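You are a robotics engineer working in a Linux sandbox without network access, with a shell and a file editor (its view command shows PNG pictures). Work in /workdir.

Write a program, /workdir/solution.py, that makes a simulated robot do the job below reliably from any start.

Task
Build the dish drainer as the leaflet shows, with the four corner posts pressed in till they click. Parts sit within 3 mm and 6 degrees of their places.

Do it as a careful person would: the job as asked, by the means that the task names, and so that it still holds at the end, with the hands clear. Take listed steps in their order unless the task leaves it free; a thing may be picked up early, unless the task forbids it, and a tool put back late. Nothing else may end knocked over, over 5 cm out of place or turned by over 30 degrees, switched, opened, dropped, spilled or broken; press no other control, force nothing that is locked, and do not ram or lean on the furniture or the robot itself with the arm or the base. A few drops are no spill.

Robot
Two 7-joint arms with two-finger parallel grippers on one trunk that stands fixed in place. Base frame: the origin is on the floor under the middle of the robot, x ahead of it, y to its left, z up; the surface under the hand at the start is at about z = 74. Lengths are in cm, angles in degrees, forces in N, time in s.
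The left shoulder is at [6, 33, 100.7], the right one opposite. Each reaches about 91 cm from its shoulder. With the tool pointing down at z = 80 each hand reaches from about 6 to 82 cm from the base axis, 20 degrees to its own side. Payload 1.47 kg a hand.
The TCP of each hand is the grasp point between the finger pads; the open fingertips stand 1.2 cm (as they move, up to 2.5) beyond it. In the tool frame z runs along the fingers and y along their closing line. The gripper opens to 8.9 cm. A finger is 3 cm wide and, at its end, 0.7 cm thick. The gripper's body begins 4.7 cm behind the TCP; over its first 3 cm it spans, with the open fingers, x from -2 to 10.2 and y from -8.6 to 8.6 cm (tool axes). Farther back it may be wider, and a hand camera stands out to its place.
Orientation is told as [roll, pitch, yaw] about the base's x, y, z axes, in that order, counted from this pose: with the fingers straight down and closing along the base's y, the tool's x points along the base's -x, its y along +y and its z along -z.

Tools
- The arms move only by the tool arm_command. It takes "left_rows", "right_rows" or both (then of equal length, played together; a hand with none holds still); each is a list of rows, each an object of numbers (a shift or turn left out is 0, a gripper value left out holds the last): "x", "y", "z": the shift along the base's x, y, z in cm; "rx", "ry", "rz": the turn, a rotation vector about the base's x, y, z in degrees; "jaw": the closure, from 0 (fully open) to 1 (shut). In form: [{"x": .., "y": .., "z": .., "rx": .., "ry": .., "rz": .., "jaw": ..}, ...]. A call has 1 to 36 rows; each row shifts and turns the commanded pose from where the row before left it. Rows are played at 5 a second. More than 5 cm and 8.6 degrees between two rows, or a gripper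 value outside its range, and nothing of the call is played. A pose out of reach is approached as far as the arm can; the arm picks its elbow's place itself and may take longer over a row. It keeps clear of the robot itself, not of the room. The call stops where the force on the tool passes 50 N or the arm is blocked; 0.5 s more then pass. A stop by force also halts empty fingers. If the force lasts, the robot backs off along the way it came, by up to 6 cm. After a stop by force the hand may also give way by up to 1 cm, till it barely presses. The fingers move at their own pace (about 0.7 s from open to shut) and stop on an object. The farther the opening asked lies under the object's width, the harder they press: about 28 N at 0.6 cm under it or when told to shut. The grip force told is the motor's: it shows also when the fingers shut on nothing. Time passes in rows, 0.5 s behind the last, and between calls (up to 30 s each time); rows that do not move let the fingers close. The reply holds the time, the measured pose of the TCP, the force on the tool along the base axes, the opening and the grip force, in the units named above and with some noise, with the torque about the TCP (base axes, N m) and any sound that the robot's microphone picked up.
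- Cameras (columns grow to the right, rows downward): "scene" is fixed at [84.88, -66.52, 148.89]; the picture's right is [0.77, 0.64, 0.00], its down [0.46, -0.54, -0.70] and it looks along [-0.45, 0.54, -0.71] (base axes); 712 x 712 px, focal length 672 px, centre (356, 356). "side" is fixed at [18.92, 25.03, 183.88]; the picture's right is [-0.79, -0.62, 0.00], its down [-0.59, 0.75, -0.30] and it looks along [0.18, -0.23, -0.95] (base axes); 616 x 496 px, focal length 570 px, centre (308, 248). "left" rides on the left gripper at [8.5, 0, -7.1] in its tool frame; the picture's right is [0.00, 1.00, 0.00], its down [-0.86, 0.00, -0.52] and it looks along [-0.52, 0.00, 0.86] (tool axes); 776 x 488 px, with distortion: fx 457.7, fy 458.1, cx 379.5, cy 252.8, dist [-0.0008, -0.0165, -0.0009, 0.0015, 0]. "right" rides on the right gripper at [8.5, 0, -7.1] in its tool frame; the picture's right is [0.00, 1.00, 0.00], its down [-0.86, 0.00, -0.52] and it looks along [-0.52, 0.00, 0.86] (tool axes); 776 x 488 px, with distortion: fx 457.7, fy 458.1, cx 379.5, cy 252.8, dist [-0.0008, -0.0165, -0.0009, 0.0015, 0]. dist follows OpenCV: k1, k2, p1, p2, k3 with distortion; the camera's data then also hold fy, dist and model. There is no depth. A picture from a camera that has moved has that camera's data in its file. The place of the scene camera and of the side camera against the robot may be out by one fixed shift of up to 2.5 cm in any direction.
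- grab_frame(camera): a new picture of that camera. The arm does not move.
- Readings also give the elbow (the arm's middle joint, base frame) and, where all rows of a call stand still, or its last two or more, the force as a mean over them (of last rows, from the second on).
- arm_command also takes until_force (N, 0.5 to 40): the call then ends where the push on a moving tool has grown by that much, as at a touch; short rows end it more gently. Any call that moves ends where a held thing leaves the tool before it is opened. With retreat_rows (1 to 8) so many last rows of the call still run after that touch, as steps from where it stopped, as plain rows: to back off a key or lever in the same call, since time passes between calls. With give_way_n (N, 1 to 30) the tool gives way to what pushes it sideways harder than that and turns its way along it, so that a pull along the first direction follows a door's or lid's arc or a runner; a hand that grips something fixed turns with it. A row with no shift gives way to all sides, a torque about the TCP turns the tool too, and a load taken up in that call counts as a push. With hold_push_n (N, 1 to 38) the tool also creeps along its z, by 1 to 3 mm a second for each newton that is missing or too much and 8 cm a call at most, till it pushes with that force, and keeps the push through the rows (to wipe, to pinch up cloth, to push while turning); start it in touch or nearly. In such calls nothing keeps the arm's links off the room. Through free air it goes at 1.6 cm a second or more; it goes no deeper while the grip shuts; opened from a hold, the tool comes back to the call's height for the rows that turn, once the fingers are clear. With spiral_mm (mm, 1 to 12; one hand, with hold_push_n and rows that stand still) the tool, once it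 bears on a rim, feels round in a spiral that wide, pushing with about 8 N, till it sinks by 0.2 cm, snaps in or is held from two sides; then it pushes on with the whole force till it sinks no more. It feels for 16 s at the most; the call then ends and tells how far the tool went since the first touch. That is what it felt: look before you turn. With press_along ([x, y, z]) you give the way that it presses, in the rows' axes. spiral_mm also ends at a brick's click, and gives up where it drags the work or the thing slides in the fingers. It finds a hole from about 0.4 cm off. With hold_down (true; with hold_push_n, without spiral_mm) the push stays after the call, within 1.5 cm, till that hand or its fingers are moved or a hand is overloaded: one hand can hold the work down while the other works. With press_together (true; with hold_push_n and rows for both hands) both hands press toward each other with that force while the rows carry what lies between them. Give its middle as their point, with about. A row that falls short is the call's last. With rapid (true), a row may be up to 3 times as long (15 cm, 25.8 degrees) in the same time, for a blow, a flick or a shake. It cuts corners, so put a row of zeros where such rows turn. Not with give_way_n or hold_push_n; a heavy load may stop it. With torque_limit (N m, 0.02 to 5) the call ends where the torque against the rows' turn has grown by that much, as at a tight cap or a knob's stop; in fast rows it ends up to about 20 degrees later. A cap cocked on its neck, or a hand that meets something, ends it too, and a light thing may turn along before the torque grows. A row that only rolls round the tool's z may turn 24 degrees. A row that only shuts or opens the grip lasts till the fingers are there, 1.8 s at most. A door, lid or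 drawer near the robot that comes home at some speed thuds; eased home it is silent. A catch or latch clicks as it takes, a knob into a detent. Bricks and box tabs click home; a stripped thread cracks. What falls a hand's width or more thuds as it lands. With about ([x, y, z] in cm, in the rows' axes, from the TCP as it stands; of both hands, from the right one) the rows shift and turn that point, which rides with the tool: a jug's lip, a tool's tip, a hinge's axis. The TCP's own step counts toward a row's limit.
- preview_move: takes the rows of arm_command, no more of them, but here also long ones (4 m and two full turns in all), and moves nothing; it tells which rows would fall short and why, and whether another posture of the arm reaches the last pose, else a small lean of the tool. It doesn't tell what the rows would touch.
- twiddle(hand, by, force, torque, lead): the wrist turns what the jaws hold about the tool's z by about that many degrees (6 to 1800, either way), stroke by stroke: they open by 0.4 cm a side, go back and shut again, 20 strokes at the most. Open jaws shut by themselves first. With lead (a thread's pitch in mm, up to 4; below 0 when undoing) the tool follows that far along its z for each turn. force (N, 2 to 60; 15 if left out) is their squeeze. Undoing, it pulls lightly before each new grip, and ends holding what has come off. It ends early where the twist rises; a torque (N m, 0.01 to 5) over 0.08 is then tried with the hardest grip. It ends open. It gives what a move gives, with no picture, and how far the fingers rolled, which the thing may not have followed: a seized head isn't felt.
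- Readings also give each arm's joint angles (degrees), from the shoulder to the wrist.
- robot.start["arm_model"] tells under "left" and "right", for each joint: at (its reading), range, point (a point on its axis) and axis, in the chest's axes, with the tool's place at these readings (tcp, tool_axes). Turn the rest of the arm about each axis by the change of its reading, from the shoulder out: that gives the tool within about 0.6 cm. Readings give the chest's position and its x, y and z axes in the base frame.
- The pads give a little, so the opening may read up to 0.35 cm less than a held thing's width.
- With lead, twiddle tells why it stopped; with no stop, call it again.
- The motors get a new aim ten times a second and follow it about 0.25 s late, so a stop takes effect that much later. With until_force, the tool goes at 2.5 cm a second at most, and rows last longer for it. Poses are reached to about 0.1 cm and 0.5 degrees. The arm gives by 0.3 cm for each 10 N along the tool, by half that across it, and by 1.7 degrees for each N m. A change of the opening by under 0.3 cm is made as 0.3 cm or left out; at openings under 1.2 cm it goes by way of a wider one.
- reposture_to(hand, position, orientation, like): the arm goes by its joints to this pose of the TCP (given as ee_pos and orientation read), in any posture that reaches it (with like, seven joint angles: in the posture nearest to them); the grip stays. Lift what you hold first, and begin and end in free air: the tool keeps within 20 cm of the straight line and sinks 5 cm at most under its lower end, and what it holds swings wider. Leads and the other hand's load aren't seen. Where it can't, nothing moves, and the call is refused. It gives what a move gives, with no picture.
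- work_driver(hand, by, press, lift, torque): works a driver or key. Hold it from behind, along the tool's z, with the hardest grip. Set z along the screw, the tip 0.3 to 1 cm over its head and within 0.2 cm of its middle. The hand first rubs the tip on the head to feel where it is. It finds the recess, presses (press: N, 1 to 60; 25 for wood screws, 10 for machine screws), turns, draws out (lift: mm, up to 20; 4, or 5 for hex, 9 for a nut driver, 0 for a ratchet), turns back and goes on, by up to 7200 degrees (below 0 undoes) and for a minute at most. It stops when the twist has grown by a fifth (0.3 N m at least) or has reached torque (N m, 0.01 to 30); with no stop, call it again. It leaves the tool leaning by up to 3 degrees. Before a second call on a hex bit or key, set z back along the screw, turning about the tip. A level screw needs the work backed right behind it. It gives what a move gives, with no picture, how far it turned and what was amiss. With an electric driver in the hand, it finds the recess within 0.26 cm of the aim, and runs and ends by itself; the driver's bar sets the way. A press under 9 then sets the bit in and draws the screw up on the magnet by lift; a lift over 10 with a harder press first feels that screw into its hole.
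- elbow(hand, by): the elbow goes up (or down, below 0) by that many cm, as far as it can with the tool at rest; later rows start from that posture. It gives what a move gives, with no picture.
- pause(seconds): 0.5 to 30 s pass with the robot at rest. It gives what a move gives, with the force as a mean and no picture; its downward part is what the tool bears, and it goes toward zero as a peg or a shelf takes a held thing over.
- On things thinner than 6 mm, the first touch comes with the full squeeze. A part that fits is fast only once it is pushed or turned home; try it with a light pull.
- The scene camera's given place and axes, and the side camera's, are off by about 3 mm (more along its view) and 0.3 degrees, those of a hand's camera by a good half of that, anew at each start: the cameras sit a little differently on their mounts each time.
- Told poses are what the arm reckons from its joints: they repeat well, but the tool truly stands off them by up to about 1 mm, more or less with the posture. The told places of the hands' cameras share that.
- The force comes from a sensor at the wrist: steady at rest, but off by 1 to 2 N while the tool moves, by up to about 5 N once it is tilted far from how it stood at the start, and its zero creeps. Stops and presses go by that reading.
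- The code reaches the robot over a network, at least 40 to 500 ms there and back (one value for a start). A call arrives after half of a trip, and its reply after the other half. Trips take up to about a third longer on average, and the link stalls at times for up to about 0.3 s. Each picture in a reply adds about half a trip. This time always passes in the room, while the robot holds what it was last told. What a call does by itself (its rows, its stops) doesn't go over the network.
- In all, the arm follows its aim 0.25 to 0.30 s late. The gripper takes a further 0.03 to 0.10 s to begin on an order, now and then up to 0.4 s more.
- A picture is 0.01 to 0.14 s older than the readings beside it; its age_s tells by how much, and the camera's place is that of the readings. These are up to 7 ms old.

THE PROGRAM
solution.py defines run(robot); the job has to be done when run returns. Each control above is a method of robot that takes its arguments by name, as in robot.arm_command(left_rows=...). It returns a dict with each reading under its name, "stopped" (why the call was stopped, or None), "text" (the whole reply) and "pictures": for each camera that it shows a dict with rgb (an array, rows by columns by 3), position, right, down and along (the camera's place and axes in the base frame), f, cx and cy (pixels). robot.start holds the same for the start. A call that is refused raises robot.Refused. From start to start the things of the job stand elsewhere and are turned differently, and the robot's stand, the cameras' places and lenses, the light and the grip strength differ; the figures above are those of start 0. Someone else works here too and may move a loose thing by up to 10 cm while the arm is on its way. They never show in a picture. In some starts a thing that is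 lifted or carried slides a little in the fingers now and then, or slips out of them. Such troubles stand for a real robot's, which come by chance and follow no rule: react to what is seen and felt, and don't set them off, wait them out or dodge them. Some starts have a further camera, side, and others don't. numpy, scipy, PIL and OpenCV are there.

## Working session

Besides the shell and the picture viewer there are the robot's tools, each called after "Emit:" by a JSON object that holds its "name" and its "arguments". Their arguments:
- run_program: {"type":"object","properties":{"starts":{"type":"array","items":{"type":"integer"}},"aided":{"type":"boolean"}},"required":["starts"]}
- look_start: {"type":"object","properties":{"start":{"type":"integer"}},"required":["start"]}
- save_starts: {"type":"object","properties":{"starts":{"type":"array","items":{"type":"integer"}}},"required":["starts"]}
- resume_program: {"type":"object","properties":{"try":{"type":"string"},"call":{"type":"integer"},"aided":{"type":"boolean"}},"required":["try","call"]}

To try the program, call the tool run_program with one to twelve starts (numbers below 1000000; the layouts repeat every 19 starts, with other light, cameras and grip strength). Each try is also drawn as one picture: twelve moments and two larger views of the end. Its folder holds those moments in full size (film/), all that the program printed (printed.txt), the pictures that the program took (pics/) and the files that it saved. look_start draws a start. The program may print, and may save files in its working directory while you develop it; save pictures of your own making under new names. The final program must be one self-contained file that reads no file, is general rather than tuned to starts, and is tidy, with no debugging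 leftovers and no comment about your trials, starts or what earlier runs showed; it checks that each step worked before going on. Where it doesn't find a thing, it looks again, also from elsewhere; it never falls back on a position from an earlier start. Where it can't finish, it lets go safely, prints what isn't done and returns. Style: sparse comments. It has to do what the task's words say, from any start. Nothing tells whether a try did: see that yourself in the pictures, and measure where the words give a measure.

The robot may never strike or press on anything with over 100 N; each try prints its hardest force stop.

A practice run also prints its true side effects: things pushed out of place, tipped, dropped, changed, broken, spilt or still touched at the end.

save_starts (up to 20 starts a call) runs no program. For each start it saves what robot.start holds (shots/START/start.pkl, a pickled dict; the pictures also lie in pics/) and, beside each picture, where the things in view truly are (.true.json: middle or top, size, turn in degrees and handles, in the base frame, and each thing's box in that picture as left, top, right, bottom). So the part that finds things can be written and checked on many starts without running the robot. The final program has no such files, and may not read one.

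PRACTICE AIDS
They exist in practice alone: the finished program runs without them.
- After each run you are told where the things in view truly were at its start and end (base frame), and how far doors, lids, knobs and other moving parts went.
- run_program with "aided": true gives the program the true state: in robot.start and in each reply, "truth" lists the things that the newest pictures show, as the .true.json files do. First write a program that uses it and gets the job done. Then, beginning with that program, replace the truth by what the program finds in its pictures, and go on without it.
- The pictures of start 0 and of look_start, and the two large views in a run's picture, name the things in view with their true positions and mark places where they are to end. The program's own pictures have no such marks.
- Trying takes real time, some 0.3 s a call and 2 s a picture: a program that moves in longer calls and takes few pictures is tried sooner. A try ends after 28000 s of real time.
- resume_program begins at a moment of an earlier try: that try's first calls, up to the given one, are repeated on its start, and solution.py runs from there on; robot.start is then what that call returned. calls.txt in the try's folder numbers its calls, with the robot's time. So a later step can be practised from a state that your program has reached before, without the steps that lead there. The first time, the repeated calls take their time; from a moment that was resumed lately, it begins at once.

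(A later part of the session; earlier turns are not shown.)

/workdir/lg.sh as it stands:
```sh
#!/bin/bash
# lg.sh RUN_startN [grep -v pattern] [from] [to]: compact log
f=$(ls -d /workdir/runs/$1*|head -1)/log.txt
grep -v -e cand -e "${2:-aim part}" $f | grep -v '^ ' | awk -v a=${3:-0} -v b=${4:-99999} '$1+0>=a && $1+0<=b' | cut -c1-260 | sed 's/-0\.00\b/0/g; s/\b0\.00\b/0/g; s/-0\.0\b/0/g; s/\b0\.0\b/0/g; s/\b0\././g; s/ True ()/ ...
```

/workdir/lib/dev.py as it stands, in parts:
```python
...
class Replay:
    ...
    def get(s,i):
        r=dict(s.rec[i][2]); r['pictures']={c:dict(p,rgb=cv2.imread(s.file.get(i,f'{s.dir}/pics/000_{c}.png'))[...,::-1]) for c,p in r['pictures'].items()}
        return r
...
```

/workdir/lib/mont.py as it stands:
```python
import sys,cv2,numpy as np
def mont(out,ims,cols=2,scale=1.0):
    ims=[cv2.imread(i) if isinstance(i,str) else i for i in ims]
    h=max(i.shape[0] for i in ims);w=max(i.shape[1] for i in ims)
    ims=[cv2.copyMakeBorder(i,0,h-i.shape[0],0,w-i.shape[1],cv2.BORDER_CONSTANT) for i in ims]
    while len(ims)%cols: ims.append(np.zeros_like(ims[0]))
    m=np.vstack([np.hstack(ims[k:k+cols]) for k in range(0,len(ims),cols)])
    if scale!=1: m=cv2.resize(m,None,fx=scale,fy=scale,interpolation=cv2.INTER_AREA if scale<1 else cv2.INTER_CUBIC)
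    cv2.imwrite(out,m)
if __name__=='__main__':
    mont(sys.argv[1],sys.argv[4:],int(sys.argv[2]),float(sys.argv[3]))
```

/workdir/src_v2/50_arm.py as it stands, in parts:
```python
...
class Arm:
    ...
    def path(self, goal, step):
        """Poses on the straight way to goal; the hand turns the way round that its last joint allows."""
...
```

```bash
cd /workdir && ./lg.sh 011_start3 zzz | cut -c1-1500
```

```text
 fixture base <57.16 -1.24 74.00|0 0 -89.5> .86; lens <.01 .03 -.30|-.1 -.1 .2> <57.13 -1.09 74.00|0 0 -89.6> (.89 1890); fixture tray <54.61 -34.26 74.00|0 0 -1.3> .83; loose holder <60.57 -35.37 75.00|0 0 88.7> .73; lens <.12 .07 -.11|.1 0 .2> <57.22 -1.24 74.00|0 0 -89.9> (.88 1859); fixture rack <54.97 28.35 74.00|0 0 3.2> .83; loose runner <46.29 24.26 75.00|0 0 78.0> .83; loose runner <36.80 29.71 75.00|90.0 0 97.0> .81; fixture leaflet <75.82 -5.41 74.00|0 0 5.9> .86;
27 == runner left .33 <0 0 2.81|180.0 0 180.0> <-3.20 -4.00 .72|0 0 0> direct; pre runner (.84 192) moved <-.06 0 0|0 0 0> local <46.28 24.20 75.00|0 0 78.0>; grip 2.00 (-.10 0 0) <-.01 -.06 -.09|.1 -.1 -.3>; aim part (.76 124) base (.73 172) (-.07 .01) wide .79 2 <.02 .02 0|0 0 -.3>; aim part (.79 123) base (.77 62) (.02 .01) wide .82 2 <.02 .02 0|0 0 -.3>; down 0 miss (.04 -.07) short -.01 (0 .30 .40) True; check runner .89 194 <0 .01 0|0 -.2 -.1>;
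45 == runner left 2.24 <0 1.92 .80|-90.0 0 180.0> <48.00 -1.19 85.04|-135.0 0 0> VIA; pre runner (.79 88) moved <-.10 0 -.03|0 0 0> local <36.78 29.61 75.00|90.0 0 97.1>; grip 1.60 (.20 -.10 .50) <.05 -.03 0|-.3 .1 0>;
62 == runner right 2.37 <5.28 0 -1.21|0 0 180.0> <-3.20 4.00 .72|0 0 0> direct; pre runner (.89 129) moved <.06 -.03 -.04|3.9 -.2 0> local <-.11 .86 1.96|-86.4 .1 -179.8>; grip 2.04 (0 .70 .60) <.13 -.12 .10|.3 -.2 0>; aim part (.77 125) base (.71 178) (-.09 .16) wide .79 2 <-.05 -.06 0|-.1 0 .1>; aim part (.80 125) base (.70 121) (.01 0) wide .82 2 <-.05 -.06 0|-.1 0 .1>; down 0 miss (.02 .05) short 1.32 (-.90 -.80 .10) True; spiral .16 (-.08 -.12 -1.16) (-.30 -.40 1.20) it sank and bears again, or is held fro; check runner .86 134 <-.02 -.02 0|0 .1 -.1>;
83 == hoop left 0 <0 0 10.06|180.0 0 -90.0> <-9.45 0 .72|0 0 0> direct; pre hoop (.81 71) moved <-.03 -.04 0|0 .2 0> local <8.00 -10.25 1.20|0 .2 90.0>; grip .60 (-.30 .20 .10) <-.02 -.14 .05|0 0 -.1>; aim part (.79 50) base (.87 291) (.08 -.16) wide .77 2 <0 .03 0|.2 0 -.2>; aim part (.73 50) base (.86 174) (-.02 0) wide .70 2 <-.01 .03 0|.2 0 -.2>; down 0 miss (-.02 .03) short -.03 (-.20 .30 .10) True; check hoop .69 75 <.01 0 0|0 -.3 0>;
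100 == hoop left 0 <0 0 10.06|180.0 0 -90.0> <-6.95 0 .72|0 0 0> direct; pre hoop (.83 78) moved <.02 .03 0|0 .1 0> local <8.00 -6.16 1.20|0 .1 90.0>; grip .60 (-.10 .20 -.10) <-.07 -.03 -.06|.1 0 0>; aim part (.79 50) base (.87 391) (.02 -.01) wide .78 2 <-.01 .04 0|-.2 0 -.2>; aim part (.64 50) base (.79 332) (-.02 -.03) wide .69 2 <-.01 .04 0|0 0 -.1>; down 0 miss (.02 -.03) short -.01 (.10 .20 0) True; check hoop .63 88 <-.05 .01 0|0 4.9 .1>; check hoop .68 86 <-.07 0 0|0 5.1 0>; straighten <-.03 -.01 -.04|.1 -.1 .3> .92; check hoop .71 76 <-.02 0 0|0 -.3 0>;
127 == hoop left 0 <0 0 10.06|180.0 0 -90.0> <-4.45 0 .72|0 0 0> direct; pre hoop (.84 78) moved <0 -.01 0|0 .1 0> local <8.00 -2.05 1.20|0 .1 90.0>; grip .60 (.10 .20 -.50) <-.07 .04 .06|-.3 0 -.1>; aim part (.75 50) base (.87 420) (.08 -.17) wide .77 2 <-.01 .05 0|-1.1 0 -.2>; SLID (.56 50) base (.81 366) (-.01 .01) wide .73 2 <.12 .05 .02|-.6 -2.4 -.2>; aim part (.69 48) base (.80 391) (-.01 0) wide .72 2 <.01 .01 0|-.3 0 -.1>; down 0 miss (.01 0) short 1.77 (0 .10 .10) True; spiral -.02 (-.22 -.17 -1.79) (-.10 .10 .10) it sank and bears again, or is held from; check hoop .64 74 <-.03 0 0|0 3.2 0>; check hoop .67 84 <-.06 0 0|0 3.4 -.1>; straighten <-.06 .08 -.01|.1 -.1 .2> .85; check hoop .68 84 <-.03 0 0|0 -.3 .1>;
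158 == hoop left 0 <0 0 10.06|180.0 0 -90.0> <-1.95 0 .72|0 0 0> direct; pre hoop (.84 69) moved <.02 .03 0|0 .1 0> local <8.00 2.05 1.20|0 .1 90.0>; grip .60 (.20 0 -.20) <-.05 0 -.02|.1 -.2 .1>; aim part (.77 50) base (.87 446) (.09 -.18) wide .77 2 <-.01 .05 0|-.4 0 -.2>; aim part (.71 50) base (.81 377) (-.01 .04) wide .74 2 <-.02 .05 0|-.4 0 -.2>; down 0 miss (-.03 .06) short .01 (.30 -.20 -.20) True; check hoop .67 73 <.02 0 0|0 -.9 .1>;
177 == hoop left 0 <0 0 10.06|180.0 0 -90.0> <.55 0 .72|0 0 0> direct; pre hoop (.87 78) moved <.01 .01 0|0 .1 0> local <8.00 6.15 1.20|0 .1 90.0>; grip .60 (.10 -.20 -.30) <-.02 .01 .02|.2 -.1 .3>; aim part (.79 50) base (.87 433) (.02 0) wide .80 2 <-.02 .05 0|-.1 0 -.2>; aim part (.76 50) base (.82 409) (-.02 0) wide .78 2 <-.02 .05 0|0 0 -.2>; down 0 miss (-.01 -.07) short 0 (.30 .10 .10) True; check hoop .69 87 <-.07 0 0|0 4.9 .2>; check hoop .63 86 <-.07 0 0|0 4.9 .1>; straighten <-.07 .09 -.05|.1 -.1 .2> .92; check hoop .63 81 <-.08 -.01 0|0 4.5 .1>; straighten <.08 -.01 -.03|.1 -.1 .3> .85; check hoop .58 80 <-.09 -.01 0|.1 4.2 .4>; Traceback (most recent call last):; no hoop can be gripped and brought to its place;; real 411.45 cpu 57.13;
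```

View /workdir/runs/011_start3/film.png

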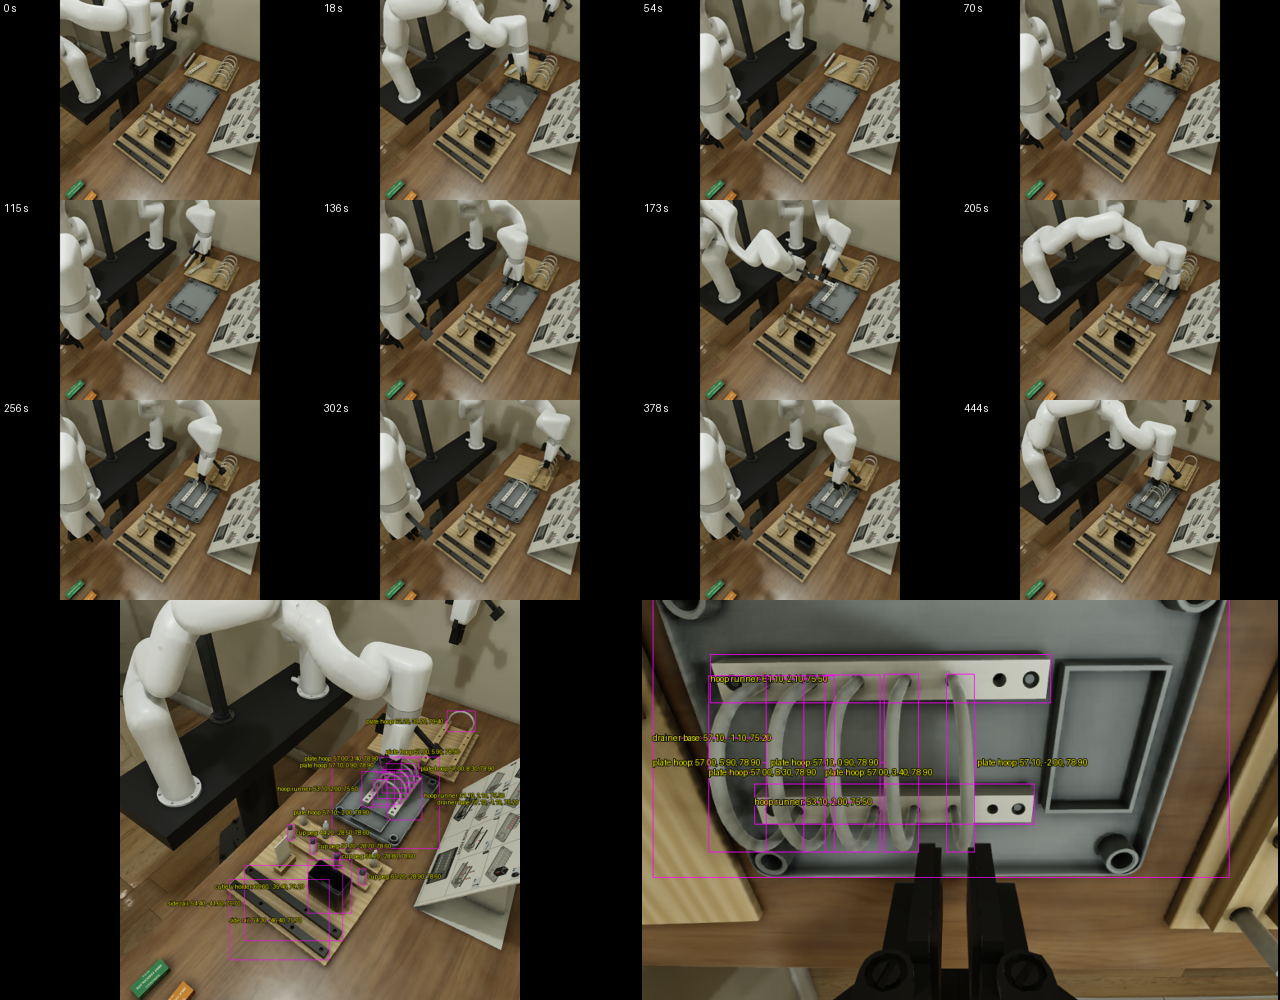

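```bash
cd /workdir && ./lg.sh 011_start6 | cut -c1-1100
```

```text
 fixture base <48.57 -2.10 74.00|0 0 -92.1> .87; lens <-.04 .01 .02|.1 -.1 0> <48.48 -2.27 74.00|0 0 -92.1> (.87 1888); fixture tray <48.52 -35.13 74.00|0 0 0> .83; loose holder <65.42 -31.86 74.61|3.1 -8.1 156.7> .65; lens <-.13 -.11 -.35|-.1 -.1 -.2> <48.47 -2.30 74.00|0 0 -92.0> (.86 1884); fixture rack <45.93 27.85 74.00|0 0 -4.6> .83; loose runner <65.15 38.72 74.00|0 0 89.0> .75; loose runner <44.27 43.76 74.53|-30.4 0 7.8> .77; fixture leaflet <67.16 -1.61 74.00|0 0 2.2> .98;
31 == runner left .23 <0 0 2.81|180.0 0 0> <-3.20 -4.00 .72|0 0 0> direct; pre runner (.84 202) moved <-.06 .02 .06|1.5 -.1 0> local <65.13 38.66 74.06|1.5 -.1 89.1>; grip 2.00 (-.10 .10 .50) <-.06 -.13 .08|-.2 0 -.1>; down 0 miss (-.13 -.12) short .04 (-.30 .40 .30) True; check runner .87 196 <0 .01 0|0 .2 0>;
52 == runner left 1.75 <0 -.48 3.06|-168.0 0 0> <-11.00 -3.00 1.00|0 0 90.0> VIA; pre runner (.84 224) moved <.05 -.07 .07|-1.1 -.5 -.1> local <44.33 43.74 74.63|-31.5 -.5 8.0>; grip 2.04 (.20 .30 .10) <-.12 -.02 .34|.1 .1 .1>; SLID (.58 159) base (.79 86) (-.01 .04) wide .75 2 <.04 .13 -.11|-3.8 -.7 .2>; down 0 miss (0 -.02) short .25 (-.10 .30 .10) True;
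75 == runner left .18 <0 0 2.81|180.0 0 180.0> <-3.20 4.00 .72|0 0 0> direct; pre runner (.88 198) moved <.01 -.15 .07|.5 0 -.1> local <34.86 25.78 75.07|.5 0 85.3>; grip 2.00 (-.10 .20 0) <.04 -.04 .02|.3 0 0>; down 0 miss (.03 -.10) short .04 (.40 -.40 -.40) True; check runner .85 198 <-.02 -.02 0|0 .2 0>;
101 == hoop left 0 <0 0 10.06|180.0 0 -90.0> <-9.45 0 .72|0 0 0> direct; pre hoop (.75 69) moved <-.03 -.02 0|0 -.1 0> local <8.00 -10.25 1.20|0 -.1 89.9>; grip .60 (0 .40 0) <-.01 -.04 .01|-.3 -.1 -.2>; down 0 miss (.01 -.06) short -.02 (-.10 0 .30) True; check hoop .62 74 <-.02 0 0|0 .1 .2>;
118 == hoop left 0 <0 0 10.06|180.0 0 -90.0> <-6.95 0 .72|0 0 0> direct; pre hoop (.78 69) moved <-.02 -.02 0|0 0 -.1> local <8.00 -6.15 1.20|0 0 89.9>; grip .60 (0 .20 -.10) <-.02 -.06 .04|-.2 0 0>; down 0 miss (-.05 -.03) short -.01 (-.10 .10 .20) True; check hoop .60 74 <-.02 0 0|0 0 .1>;
135 == hoop left 0 <0 0 10.06|180.0 0 -90.0> <-4.45 0 .72|0 0 0> direct; pre hoop (.79 69) moved <0 .02 0|0 -.1 -.2> local <8.00 -2.05 1.20|0 -.1 89.9>; grip .60 (-.40 .40 0) <-.09 -.04 .05|0 0 .2>; down 0 miss (-.04 0) short -.01 (0 .10 .10) True; check hoop .65 84 <.01 0 0|0 -1.8 -.1>;
151 == hoop left 0 <0 0 10.06|180.0 0 -90.0> <-1.95 0 .72|0 0 0> direct; pre hoop (.80 78) moved <.03 .01 0|0 -.1 -.2> local <8.00 2.06 1.20|0 -.1 89.8>; grip .60 (-.20 .20 .10) <-.07 .11 -.06|-.2 0 .1>; down 0 miss (.02 -.04) short -.03 (.10 0 -.30) True; check hoop .60 91 <-.07 -.01 0|0 5.0 .2>; check hoop .64 88 <-.10 -.02 .01|0 5.1 .1>; straighten <-.06 .02 -.02|-.2 .1 -.1> .80; check hoop .70 73 <-.03 0 0|0 -.2 .1>;
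178 == hoop left 0 <0 0 10.06|180.0 0 -90.0> <.55 0 .72|0 0 0> direct; pre hoop (.81 69) moved <-.03 -.05 0|0 -.1 -.1> local <8.00 6.15 1.20|0 -.1 89.9>; grip .60 (0 .50 -.10) <-.04 -.02 -.04|-.1 .1 -.1>; down 0 miss (-.09 .06) short -.05 (-.20 .20 .30) True; check hoop .57 74 <-.04 0 0|0 -.1 .2>;
196 == hoop left 0 <0 0 10.06|180.0 0 -90.0> <3.05 0 .72|0 0 0> direct; pre hoop (.80 78) moved <.04 0 0|0 -.3 -.3> local <8.00 10.25 1.20|0 -.3 89.8>; grip .60 (-.10 .30 0) <.05 -.02 .02|0 -.2 .2>; aim again .29 <48.64 -2.36 74.03|0 0 -91.9>; fixture base <48.48 -2.29 74.00|0 0 -92.0> .88; down 0 miss (.03 .02) short -.02 (-.60 .40 .40) True; check hoop .57 84 <-.01 0 0|0 .2 -.1>;
221 == holder right 0 <0 0 8.27|180.0 0 -90.0> <9.40 0 .72|0 0 0> direct; pre holder (.68 186) moved <.02 .07 .01|.4 -.3 -.1> local <65.37 -31.92 74.62|3.5 -8.4 156.6>; grip 5.00 (.20 -.30 .10) <.03 .05 .02|-.1 .2 -.1>; corner (-.06 -.10 .06) (.10 -.20 -.80) False; corner (.09 .05 -.09) (-.10 -.30 -.50) False; corner (.07 .05 .07) (1.50 .30 -.30) False; corner (.02 .09 .17) (4.20 .20 1.10) False; corner (-.16 -.07 -.20) (2.60 -.60 -.20) False; down 0 miss (-.06 0) short 0 (.90 -.60 1.00) True; check holder .57 177 <0 .02 0|.3 .2 -.1>;
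246 == divider right .25 <0 0 10.60|180.0 0 180.0> <0 0 .30|0 0 0> direct; pre divider (.73 118) moved <-.05 -.01 0|-3.0 0 -.1> local <-6.97 -1.03 1.20|-3.0 0 90.0>; grip .28 (.10 -.20 .10) <.05 -.02 .03|-.2 .2 -.1>; down 0 miss (.05 0) short .08 (.10 .10 .60) True; check divider .69 64 <-.01 0 0|-.1 -.1 0>;
262 == post right 0 <0 0 6.82|180.0 0 -45.0> <-12.20 -8.20 .72|0 0 0> direct; pre post (.78 80) moved <-.01 -.01 0|-.2 -.1 0> local <-10.50 10.80 1.20|-.2 -.1 0>; grip 1.40 (-.30 .20 .60) <.05 .07 -.05|-.2 -.1 0>; down 0 miss (-.07 .07) short .11 (0 0 1.00) True; press 18 (-.70 -1.70 .90) snap; check post .62 82 <0 .02 0|0 .1 0>;
280 == post right 0 <0 0 6.82|180.0 0 -45.0> <-12.20 8.20 .72|0 0 0> direct; pre post (.75 80) moved <-.03 .02 0|-.2 -.2 0> local <-3.50 10.80 1.20|-.2 -.2 0>; grip 1.40 (0 .10 .20) <.08 .08 .04|-.1 -.2 0>; down 0 miss (.04 -.04) short .11 (.30 -.60 1.30) True; press 18 (-1.20 -2.20 2.30) snap; check post .61 82 <.02 .02 0|-.1 .2 0>;
296 == post right 0 <0 0 6.82|180.0 0 -45.0> <12.20 -8.20 .72|0 0 0> direct; pre post (.77 80) moved <.01 .01 0|-.2 -.2 0> local <3.51 10.81 1.20|-.2 -.2 0>; grip 1.40 (-.10 0 .60) <-.02 -.01 -.02|0 -.1 .3>; down 0 miss (-.15 .02) short .10 (-.30 -.60 1.70) True; press 18 (-1.10 -.70 2.00) snap; check post .71 82 <0 0 0|0 .1 0>;
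313 == post right 0 <0 0 6.82|180.0 0 -60.0> <12.20 8.20 .72|0 0 0> direct; pre post (.77 80) moved <.02 .01 0|-.3 -.1 0> local <10.50 10.80 1.20|-.3 -.1 0>; grip 1.40 (.10 .20 .80) <-.06 .06 0|0 -.2 .1>; down 0 miss (-.03 .05) short .11 (0 0 1.40) True; press 18 (-.40 -.20 1.90) snap; check post .70 82 <0 0 0|0 .2 0>;
330 == rail right 0 <0 0 2.81|180.0 0 0> <0 -8.20 7.32|0 0 0> direct; pre rail (.87 146) moved <-.03 -.01 0|0 0 -.1> local <-.01 -7.40 1.00|0 0 .1>; grip 1.80 (.10 .20 .60) <.01 -.07 -.08|0 0 .1>; down 0 miss (.05 .10) short 1.20 (-.20 .20 .10) True; spiral -.06 (-.13 -.43 -1.26) (3.00 -3.80 1.30) it sank and bears again, or is held fro; check rail .22 156 <-.02 -.05 0|.1 .1 -.3>;
347 TROUBLE the rail does not show in its place <39.94 -2.13 90.14|-179.6 -.1 85.7> 2.60; found rail .73 <40.18 -2.35 81.34|.1 0 -95.0>;
356 == rail right 0 <0 0 2.81|180.0 0 0> <0 8.20 7.32|0 0 0> direct; pre rail (.87 148) moved <.01 .02 0|0 0 .1> local <-.04 -12.20 1.00|0 0 0>; grip 1.80 (-.60 .40 1.40) <-.03 .01 .07|.3 0 .1>; aim again .56 <48.43 -3.06 74.00|0 0 -95.0>; aim again .28 <48.50 -3.14 74.00|0 0 -95.2>; fixture base <48.39 -3.09 74.00|0 0 -94.9> .78; down 0 miss (.06 .07) short 1.13 (-.40 0 .30) True; spiral -.06 (.03 -.86 -1.19) (.40 1.80 6.90); check rail .64 153 <-.01 .05 0|-.1 -.1 -.3>;
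382 == peg right 0 <0 0 6.42|180.0 0 -60.0> <-4.50 0 .20|0 0 0> direct; pre peg (.76 76) moved <-.01 -.05 0|-.2 -.1 0> local <-10.50 5.50 1.40|-.2 -.1 0>; grip 1.28 (-.30 .30 1.20) <-.05 .03 .03|-.5 .1 -.3>; down 0 miss (-.03 .03) short 0 (-.10 0 1.40) True; check peg .71 78 <-.02 0 0|-.1 .2 0>;
400 == peg right 0 <0 0 6.42|180.0 0 -60.0> <4.50 0 .20|0 0 0> direct; pre peg (.76 76) moved <-.03 .02 0|-.2 0 0> local <-3.50 5.50 1.40|-.2 0 0>; grip 1.28 (-.30 .20 .90) <.09 .03 .04|-.4 0 .3>; down 0 miss (-.07 -.06) short -.02 (-.40 .10 1.30) True; check peg .73 78 <.01 -.02 0|.1 .3 0>;
416 == peg right 0 <0 0 6.42|180.0 0 -60.0> <-4.50 0 .20|0 0 0> direct; pre peg (.77 76) moved <.02 .02 0|-.2 -.1 0> local <3.50 5.50 1.40|-.2 -.1 0>; grip 1.28 (-.10 0 1.00) <.07 .02 0|-.2 -.4 -.2>; down 0 miss (-.04 -.01) short -.02 (-.10 0 1.80) True; check peg .68 78 <-.04 .01 0|0 .1 0>;
431 == peg right 0 <0 0 6.42|180.0 0 -60.0> <4.50 0 .20|0 0 0> direct; pre peg (.77 76) moved <.01 -.03 0|-.2 -.2 0> local <10.49 5.49 1.40|-.2 -.2 0>; grip 1.28 (-.40 .30 .90) <-.08 -.03 -.04|0 0 -.2>; down 0 miss (-.02 .02) short -.04 (-.20 -.10 1.40) True; check peg .65 78 <-.02 .03 0|-.1 .2 0>; check runner .77 421 <-.01 -.02 0|-.1 0 .1>; check runner .78 488 <-.02 -.01 0|-.1 0 0>; check hoop .73 236 <-.01 -.03 0|.1 2.2 .1>; check hoop .73 236 <-.03 -.04 0|.1 3.1 0>; check hoop .71 236 <.09 -.03 0|0 -5.3 .1>; check hoop .72 294 <-.09 0 0|0 5.2 0>; check hoop .69 296 <-.09 -.01 0|0 5.3 0>; check hoop .70 291 <.01 .03 0|-.1 -.1 0>; check holder .66 340 <0 -.01 0|.1 -.4 -.1>; check divider .81 154 <-.03 .03 0|-.1 -.1 -.1>; check post .80 73 <.01 .01 0|0 0 0>; check post .76 38 <.02 .01 0|-.1 0 0>; check post .70 72 <-.02 -.01 0|.1 0 0>; check post .73 46 <.02 -.03 0|.1 0 0>; check rail .70 618 <-.01 0 0|.1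 0 -.2>; check rail .73 549 <0 .03 0|.4 .2 0>; check peg .80 140 <.02 .03 0|0 .2 0>; check peg .81 173 <.02 -.01 0|.1 .2 0>; check peg .81 132 <-.03 -.03 0|-.2 -.2 0>; check peg .7
```

View /workdir/runs/011_start6/film.png

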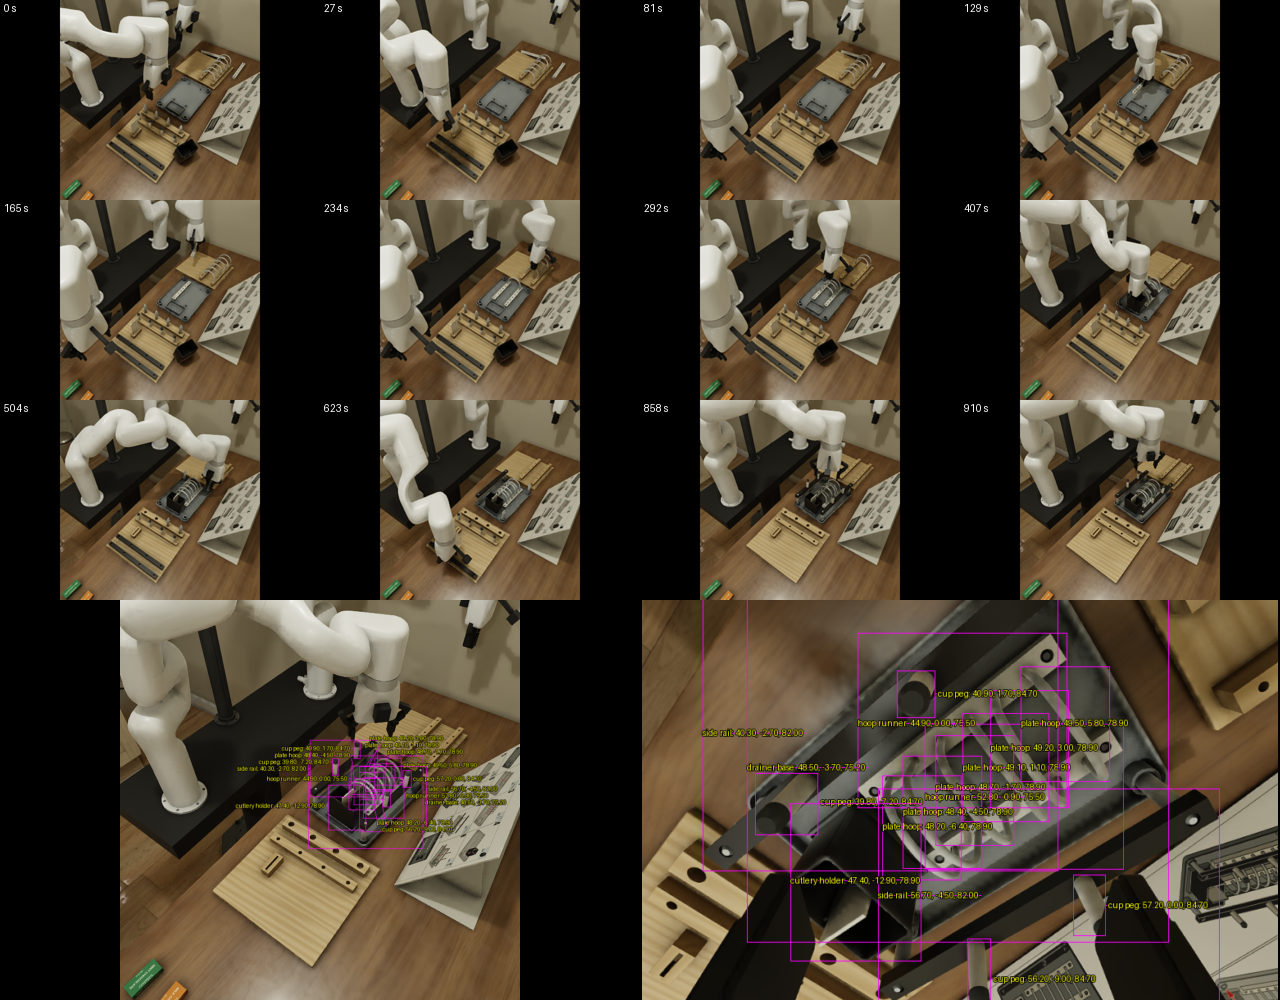

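```bash
cd /workdir && tail -n 100 runs/011_start6/log.txt | grep -e hoop -e straighten | cut -c1-120 | tail -60; echo; ./lg.sh 011_start8 "aim part\|check" 200 | cut -c1-900
```

```text
453  check hoop 0.73 236 <-0.01 -0.03 -0.00|0.1 2.2 0.1>
453  check hoop 0.73 236 <-0.03 -0.04 0.00|0.1 3.1 0.0>
453  check hoop 0.71 236 <0.09 -0.03 0.00|0.0 -5.3 0.1>
453  check hoop 0.72 294 <-0.09 0.00 0.00|0.0 5.2 0.0>
453  check hoop 0.69 296 <-0.09 -0.01 0.00|0.0 5.3 -0.0>
453  check hoop 0.70 291 <0.01 0.03 -0.00|-0.1 -0.1 -0.0>
456  check hoop 0.82 84 <-0.06 -0.00 0.00|0.0 3.3 -0.0>
461  straighten <0.07 0.07 -0.06|-0.2 0.0 0.1> 0.96
463  check hoop 0.81 80 <-0.07 -0.00 0.00|-0.0 3.2 -0.1>
466  straighten <-0.07 0.22 -0.13|-0.1 0.0 0.1> 1.40
468  check hoop 0.78 84 <-0.06 0.00 0.00|-0.0 3.2 -0.0>
471  check hoop 0.81 88 <0.07 0.01 0.00|-0.0 -5.3 0.1>
474  straighten <0.08 -0.50 -0.11|-0.1 0.0 0.0> 1.44
476  check hoop 0.80 84 <0.07 0.01 0.00|-0.0 -5.2 0.1>
481  straighten <0.04 -0.08 -0.07|0.0 0.0 0.2> 0.84
483  check hoop 0.83 81 <0.07 0.01 0.00|-0.0 -4.6 0.1>
486  check hoop 0.79 89 <-0.08 0.01 0.00|-0.0 5.2 -0.1>
491  straighten <0.06 -0.01 0.09|-0.2 -0.2 0.1> 0.92
493  check hoop 0.80 72 <-0.03 0.01 0.00|-0.0 -0.2 0.1>
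496  check hoop 0.79 89 <-0.09 0.00 0.00|-0.0 5.3 -0.1>
499  straighten <-0.04 0.43 -0.11|-0.3 -0.2 0.1> 1.40
501  check hoop 0.80 85 <-0.09 0.00 0.00|-0.0 5.3 -0.1>
504  straighten <-0.03 0.46 -0.11|-0.2 -0.2 0.1> 1.40
506  check hoop 0.81 85 <-0.09 0.01 0.00|-0.0 5.3 -0.1>
513  check hoop 0.77 246 <0.00 -0.02 0.00|0.0 -0.0 -0.1>
513  check hoop 0.72 237 <-0.08 -0.06 0.00|0.1 5.3 -0.1>
513  check hoop 0.75 240 <0.09 0.01 0.00|-0.0 -4.9 0.0>
513  check hoop 0.71 277 <-0.04 0.01 -0.00|0.0 -0.0 -0.2>
513  check hoop 0.64 304 <-0.08 -0.01 0.00|0.0 5.3 0.1>
513  check hoop 0.70 289 <0.04 -0.00 0.00|-0.0 -3.0 -0.1>
516  check hoop 0.75 88 <-0.11 -0.01 0.01|0.0 5.0 0.3>
519  straighten <0.01 0.41 -0.74|0.0 0.2 -0.1> 1.36
521  check hoop 0.59 82 <-0.07 -0.00 0.00|0.0 3.2 0.3>
524  straighten <0.02 0.17 -0.65|-0.1 0.2 -0.1> 1.36
526  check hoop 0.57 38 <0.03 0.00 0.00|-0.0 -2.8 0.1>
529  check hoop 0.00 0 <0.00 0.00 0.00|0.0 0.0 0.0>
532  check hoop 0.00 0 <0.00 0.00 0.00|0.0 0.0 0.0>
539  check hoop 0.00 0 <0.00 0.00 0.00|0.0 0.0 0.0>
539  check hoop 0.00 0 <0.00 0.00 0.00|0.0 0.0 0.0>
539  check hoop 0.00 0 <0.00 0.00 0.00|0.0 0.0 0.0>
539  check hoop 0.00 0 <0.00 0.00 0.00|0.0 0.0 0.0>
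539  check hoop 0.00 0 <0.00 0.00 0.00|0.0 0.0 0.0>
539  check hoop 0.00 0 <0.00 0.00 0.00|0.0 0.0 0.0>

 down 0 miss (-.08 -.11) short -.02 (-.10 -.30 .40) True;
210 == hoop left .26 <0 0 10.06|180.0 0 -90.0> <3.05 0 .72|0 0 0> direct; pre hoop (.87 69) moved <-.02 0 0|0 -.1 -.1> local <8.00 10.25 1.20|0 -.1 89.9>; grip .61 (-.10 -.10 0) <-.07 -.03 -.01|.3 .1 .2>; down 0 miss (.04 0) short -.04 (-.20 -.20 .50) True;
226 == holder right .30 <0 .24 8.54|180.0 -12.0 -90.0> <9.40 0 .72|0 0 0> direct; pre holder (.63 156) moved <.03 .01 0|0 0 .1> local <74.81 -26.80 75.00|0 0 103.0>; grip 4.99 (.30 -.30 2.00) <0 -.03 -.21|-.2 0 .2>; corner (-.10 .01 .04) (.40 -.40 -.70) False; corner (.10 -.02 -.03) (.30 -.30 -1.00) False; corner (.07 .06 .04) (2.90 .20 -.30) False; corner (.05 .02 .29) (4.10 .90 1.50) False; corner (-.14 -.06 -.28) (2.80 -.90 -.60) False; down 0 miss (.02 .02) short .02 (.20 -1.30 .70) True;
249 == divider right .32 <0 0 10.60|180.0 0 0> <0 0 .30|0 0 0> direct; pre divider (.71 118) moved <-.05 -.03 0|-3.0 0 .2> local <-6.98 -1.00 1.20|-3.0 0 90.2>; grip .29 (.80 -.40 -.10) <-.02 -.06 -.02|.3 0 -.1>; down 0 miss (.05 -.04) short .09 (-.10 -.70 .60) True;
265 == post right 0 <0 0 6.82|180.0 0 -45.0> <12.20 -8.20 .72|0 0 0> direct; pre post (.73 80) moved <-.08 .04 0|-.3 -.1 .1> local <3.50 10.81 1.20|-.3 -.1 0>; grip 1.39 (-.20 -.40 -.20) <-.04 -.03 -.01|0 -.3 -.1>; down 0 miss (-.07 .05) short .10 (.10 -.70 .10) True; press 18 (-.80 -1.70 0) snap;
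282 == post left .08 <0 0 6.82|-180.0 0 -120.0> <-12.20 -8.20 .72|0 0 0> direct; pre post (.79 80) moved <.07 -.09 0|-.2 0 .1> local <-10.50 10.80 1.20|-.2 0 0>; grip 1.39 (-.40 .30 -.10) <.01 .10 -.06|.1 -.3 0>; down 0 miss (-.01 .08) short .09 (-.50 .30 .20) True; press 18 (-1.50 .60 .50) snap;
300 == post left .30 <-.08 .28 7.08|180.0 -12.0 -75.0> <-12.20 8.20 .72|0 0 0> direct; pre post (.80 80) moved <-.05 -.01 0|-.2 0 .1> local <-3.50 10.80 1.20|-.2 0 0>; grip 1.39 (0 .50 .20) <-.03 .09 .03|-.1 -.1 -.1>; down 0 miss (-.07 .04) short .12 (-.30 .60 .80) True; press 18 (-.90 .80 .90) snap;
317 == post right .30 <-.21 .21 7.08|180.0 -12.0 -45.0> <12.20 8.20 .72|0 0 0> direct; pre post (.70 80) moved <-.02 .06 0|-.2 0 -.2> local <10.51 10.80 1.20|-.2 0 0>; grip 1.39 (.30 -.10 .20) <.02 .12 -.02|-.1 .2 -.2>; down 0 miss (-.03 -.02) short .10 (-.10 -.10 .20) True; press 18 (-1.60 -.90 .40) snap;
334 == rail right 0 <0 0 2.81|180.0 0 0> <0 -8.20 7.32|0 0 0> direct; pre rail (.83 148) moved <.04 -.03 0|0 0 -.1> local <-.01 -7.39 1.00|0 0 0>; grip 1.80 (.10 -.20 -.60) <0 -.04 -.07|.2 -.1 -.1>; aim again .26 <64.98 4.70 74.15|0 0 -92.8>; fixture base <65.37 4.74 74.00|0 0 -91.6> .74; aim again .58 <64.83 4.56 74.00|0 0 -94.1>; SLID (.38 73) base (.17 74) (-.28 -.04) wide .80 2 <.12 .01 .03|0 3.7 .2>; down 0 miss (-.54 .20) short .73 (2.70 -.80 -.10) True; spiral -.07 (-.15 .16 -.80) (.60 -1.30 1.10) it sank and bears again, or is held fro;
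360 == rail right 2.94 <-4.81 0 3.20|180.0 -24.0 0> <0 8.20 7.32|0 0 0> direct; pre rail (.77 118) moved <-.01 -.02 0|0 0 0> local <-.02 -12.20 1.00|0 0 -.1>; grip 1.80 (.20 -.20 -.40) <.01 .02 .01|-.1 0 .2>; aim again .50 <64.03 4.28 74.00|0 0 -97.1>; aim again .35 <64.05 4.26 74.00|0 0 -97.1>; fixture base <63.99 4.30 74.00|0 0 -97.1> .68; down 0 miss (.12 .25) short -.01 (.10 -1.80 -.70) True;
383 == peg right 0 <0 0 6.42|180.0 0 -60.0> <4.50 0 .20|0 0 0> direct; pre peg (.74 76) moved <-.05 .05 0|-.2 0 0> local <3.50 5.50 1.40|-.2 0 0>; grip 1.28 (-.10 -.40 -.50) <.08 -.07 .03|0 0 -.1>; down 0 miss (.06 0) short 1.14 (.10 -.70 0) True; spiral -5.95 (-.06 -.36 -7.09) (-.30 -.70 1.70) it sank and bears again, or is held fro;
400 TROUBLE the peg does not show in its place <55.52 .63 87.88|180.0 -.2 81.7> 2.15; found peg .49 <55.04 .04 75.65|-87.7 90.0 0>; found peg .49 <55.04 .04 75.65|-87.7 90.0 0>; found peg .49 <55.04 .04 75.65|-87.7 90.0 0>; found peg .51 <52.83 -57.17 75.37|44.5 86.7 -47.3>; found peg .51 <52.83 -57.17 75.37|44.5 86.7 -47.3>;
441 == peg right 0 <0 0 6.42|180.0 0 -60.0> <4.50 0 .20|0 0 0> direct; pre peg (.74 76) moved <.03 -.01 0|-.2 -.1 0> local <-3.50 5.50 1.40|-.2 -.1 0>; grip 1.28 (0 -.50 -1.00) <.14 .10 -.04|-.3 -.1 0>; aim again .38 <64.05 4.26 74.00|0 0 -97.0>; fixture base <63.98 4.32 74.00|0 0 -97.0> .66; down 0 miss (.01 .11) short -.97 (.10 -.60 -.60) False;
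465 TROUBLE the peg does not show in its place <55.33 1.02 93.09|-179.8 .1 83.0> 2.15; found peg .37 <54.27 9.05 75.65|97.9 90.0 0>; found peg .37 <54.27 9.05 75.65|97.9 90.0 0>; found peg .37 <54.27 9.05 75.65|97.9 90.0 0>; found peg .57 <75.76 -57.43 76.32|-177.7 87.2 94.4>;
497 == peg right 0 <0 0 6.42|180.0 0 -60.0> <4.50 0 .20|0 0 0> direct; pre peg (.74 76) moved <0 -.04 0|-.2 -.2 0> local <-10.50 5.50 1.40|-.2 -.2 0>; grip 1.28 (.20 -.70 -.50) <.05 .04 -.06|0 -.2 0>; aim again .33 <64.04 4.26 74.00|0 0 -97.0>; fixture base <63.98 4.30 74.00|0 0 -97.0> .66; down 0 miss (-.02 -.02) short -1.02 (-.10 -.50 -.50) False;
519 TROUBLE the peg does not show in its place <55.35 1.01 92.98|179.7 .2 82.9> 2.15; found peg .37 <54.12 8.62 75.65|94.6 90.0 0>; found peg .37 <54.12 8.62 75.65|94.6 90.0 0>; found peg .37 <54.12 8.62 75.65|94.6 90.0 0>; found peg .43 <81.58 -53.95 74.50|-177.6 88.8 4.7>; found peg .43 <81.58 -53.95 74.50|-177.6 88.8 4.7>;
562 == peg right .30 <-.21 .21 6.67|180.0 -12.0 -45.0> <-4.50 0 .20|0 0 0> direct; pre peg (.75 76) moved <.01 .07 0|-.3 -.4 0> local <10.49 5.50 1.40|-.3 -.4 0>; grip 1.28 (.10 -.40 -.30) <.07 .07 -.02|.2 -.2 -.3>; down 0 miss (-.01 0) short -.31 (0 -.90 -.60) True;
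580 TROUBLE the peg does not show in its place <56.43 9.46 93.94|-179.7 -11.8 82.5> 2.15; found peg .43 <59.23 18.97 74.20|164.3 88.8 157.0>; found peg .43 <59.23 18.97 74.20|164.3 88.8 157.0>; found peg .43 <59.23 18.97 74.20|164.3 88.8 157.0>; found peg .43 <59.23 18.97 74.20|164.3 88.8 157.0>; found peg .47 <80.17 -63.35 74.65|-89.9 90.0 0>;
621 == peg right .30 <-2.00 .54 2.00|165.0 -90.0 0> <48.00 .01 83.19|0 45.0 90.0> VIA; pre peg (.27 89) moved <-.42 .33 -.11|5.4 8.6 .8> local <53.14 -57.05 75.80|158.7 83.0 61.8>;
626 TROUBLE the peg is no longer where it was <53.19 -59.13 84.56|167.7 -2.1 -91.8> 2.96; found peg .45 <52.59 -63.97 75.67|106.5 89.6 -166.6>; found peg .52 <52.83 -57.19 75.34|16.7 88.0 -75.4>; found peg .52 <52.83 -57.19 75.34|16.7 88.0 -75.4>; found peg .52 <52.83 -57.19 75.34|16.7 88.0 -75.4>; found peg .52 <52.83 -57.19 75.34|16.7 88.0 -75.4>;
667 == peg right .30 <-1.79 -1.03 2.00|-150.0 -90.0 0> <48.00 .01 83.19|0 45.0 90.0> VIA; pre peg (.48 92) moved <.21 .06 .14|0 -2.2 -1.8> local <75.82 -57.56 76.10|-108.3 88.0 163.9>; grip 0 (.20 -.30 3.90) <.02 -.34 -.33|.1 .1 -.2>;
676 TROUBLE the grip missed <75.07 -59.63 78.36|-151.8 .4 -87.7> 0; found peg .53 <52.95 -63.14 74.67|179.1 86.0 -91.4>; found peg .53 <52.95 -63.14 74.67|179.1 86.0 -91.4>; found peg .53 <52.95 -63.14 74.67|179.1 86.0 -91.4>; found peg .53 <52.95 -63.14 74.67|179.1 86.0 -91.4>; found peg .53 <52.95 -63.14 74.67|179.1 86.0 -91.4>;
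715 == peg right 7.35 <-2.00 .54 2.00|15.0 90.0 0> <51.27 2.33 83.98|90.0 45.0 -90.0> VIA; pre peg (.29 83) moved <-.31 .23 -.18|1.7 1.9 -.6> local <53.06 -57.01 75.65|93.8 90.0 0>;
721 TROUBLE the peg is no longer where it was <53.36 -59.05 84.48|-165.5 2.0 87.8> 2.96; found peg .45 <52.60 -63.98 75.65|-86.9 90.0 0>; found peg .58 <76.01 -57.72 76.12|-144.5 86.1 129.5>;
737 == peg right 1.49 <-2.32 0 1.58|0 -78.0 180.0> <48.00 .01 83.19|0 45.0 90.0> VIA; pre peg (.33 92) moved <.97 .74 .05|8.5 -11.6 -.3> local <52.21 -63.15 73.71|6.5 82.4 87.4>;
742 TROUBLE the peg is no longer where it was <52.94 -61.24 83.94|-179.7 -7.8 89.3> 3.04; found peg .45 <52.55 -63.97 75.75|175.0 88.7 -98.3>; found peg .51 <52.77 -57.22 75.32|66.9 83.0 -24.8>; found peg .51 <52.77 -57.22 75.32|66.9 83.0 -24.8>; found peg .51 <52.77 -57.22 75.32|66.9 83.0 -24.8>; found peg .51 <52.77 -57.22 75.32|66.9 83.0 -24.8>; Traceback (most recent call last):; real 1949.16 cpu 273.40;
```

```bash
cd /workdir && awk '$1>=334 && $1<=383' runs/011_start8/log.txt | grep -v cand | cut -c1-170; python - <<'E'
import sys; sys.path.insert(0,'lib')
from dev import *
r=Replay('011_start8')
for i in range(334,383):
    n,k,rep,c=r.rec[i]
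    rows=k.get('right_rows') or k.get('left_rows') or []
    tot=np.array([[x.get(a,0) for a in('x','y','z','rx','ry','rz')] for x in rows]).sum(0) if rows else ''
    print(i,n,{a:b for a,b in k.items() if 'rows' not in a},len(rows),np.round(tot,1) if len(rows) else '',rep['right_ee_pos'],rep['right_contact_force'],(rep['stopped'] or '')[:60],rep.get('heard',''), r.file.get(i,'')[-14:])
E
```

```text
334  check post 0.63 82 <-0.00 -0.01 0.00|0.2 0.0 -0.0>
334 == rail right 0.00 <0.00 0.00 2.81|180.0 0.0 -0.0> <0.00 -8.20 7.32|0.0 0.0 0.0> direct
337 pre rail (0.83 148) moved <0.04 -0.03 -0.00|0.0 -0.0 -0.1> local <-0.01 -7.39 1.00|-0.0 -0.0 0.0>
340  grip 1.80 (0.10 -0.20 -0.60) <-0.00 -0.04 -0.07|0.2 -0.1 -0.1>
343  aim part (0.80 73) base (0.58 99) (-0.00 -0.09) wide 0.81 2 <0.07 -0.01 0.00|-0.0 -0.0 -0.1>
345  aim again 0.26 <64.98 4.70 74.15|0.0 0.0 -92.8>
351 fixture base <65.37 4.74 74.00|0.0 0.0 -91.6> 0.74
354  aim again 0.58 <64.83 4.56 74.00|-0.0 0.0 -94.1>
354  SLID (0.38 73) base (0.17 74) (-0.28 -0.04) wide 0.80 2 <0.12 0.01 0.03|-0.0 3.7 0.2>
356  down 0 miss (-0.54 0.20) short 0.73 (2.70 -0.80 -0.10) True
357  spiral -0.07 (-0.15 0.16 -0.80) (0.60 -1.30 1.10)  it sank and bears again, or is held fro
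360  check rail 0.78 154 <-0.02 -0.00 -0.00|0.0 0.2 0.0>
360 == rail right 2.94 <-4.81 0.00 3.20|180.0 -24.0 -0.0> <0.00 8.20 7.32|0.0 0.0 0.0> direct
363 pre rail (0.77 118) moved <-0.01 -0.02 -0.00|0.0 -0.0 -0.0> local <-0.02 -12.20 1.00|-0.0 -0.0 -0.1>
366  grip 1.80 (0.20 -0.20 -0.40) <0.01 0.02 0.01|-0.1 0.0 0.2>
369  aim again 0.50 <64.03 4.28 74.00|-0.0 0.0 -97.1>
369  aim part (0.65 62) base (0.23 111) (-0.16 -0.07) wide 0.66 2 <0.01 -0.01 0.00|-0.0 0.0 0.0>
371  aim again 0.35 <64.05 4.26 74.00|-0.0 0.0 -97.1>
377 fixture base <63.99 4.30 74.00|-0.0 -0.0 -97.1> 0.68
380  down 0 miss (0.12 0.25) short -0.01 (0.10 -1.80 -0.70) True
383  check rail 0.61 122 <-0.05 -0.02 -0.00|0.0 0.0 0.1>
383 == peg right 0.00 <0.00 0.00 6.42|180.0 0.0 -60.0> <4.50 0.00 0.20|0.0 0.0 0.0> directTraceback (most recent call last):
  File "<stdin>", line 8, in <module>
KeyError: 'right_ee_pos'
```

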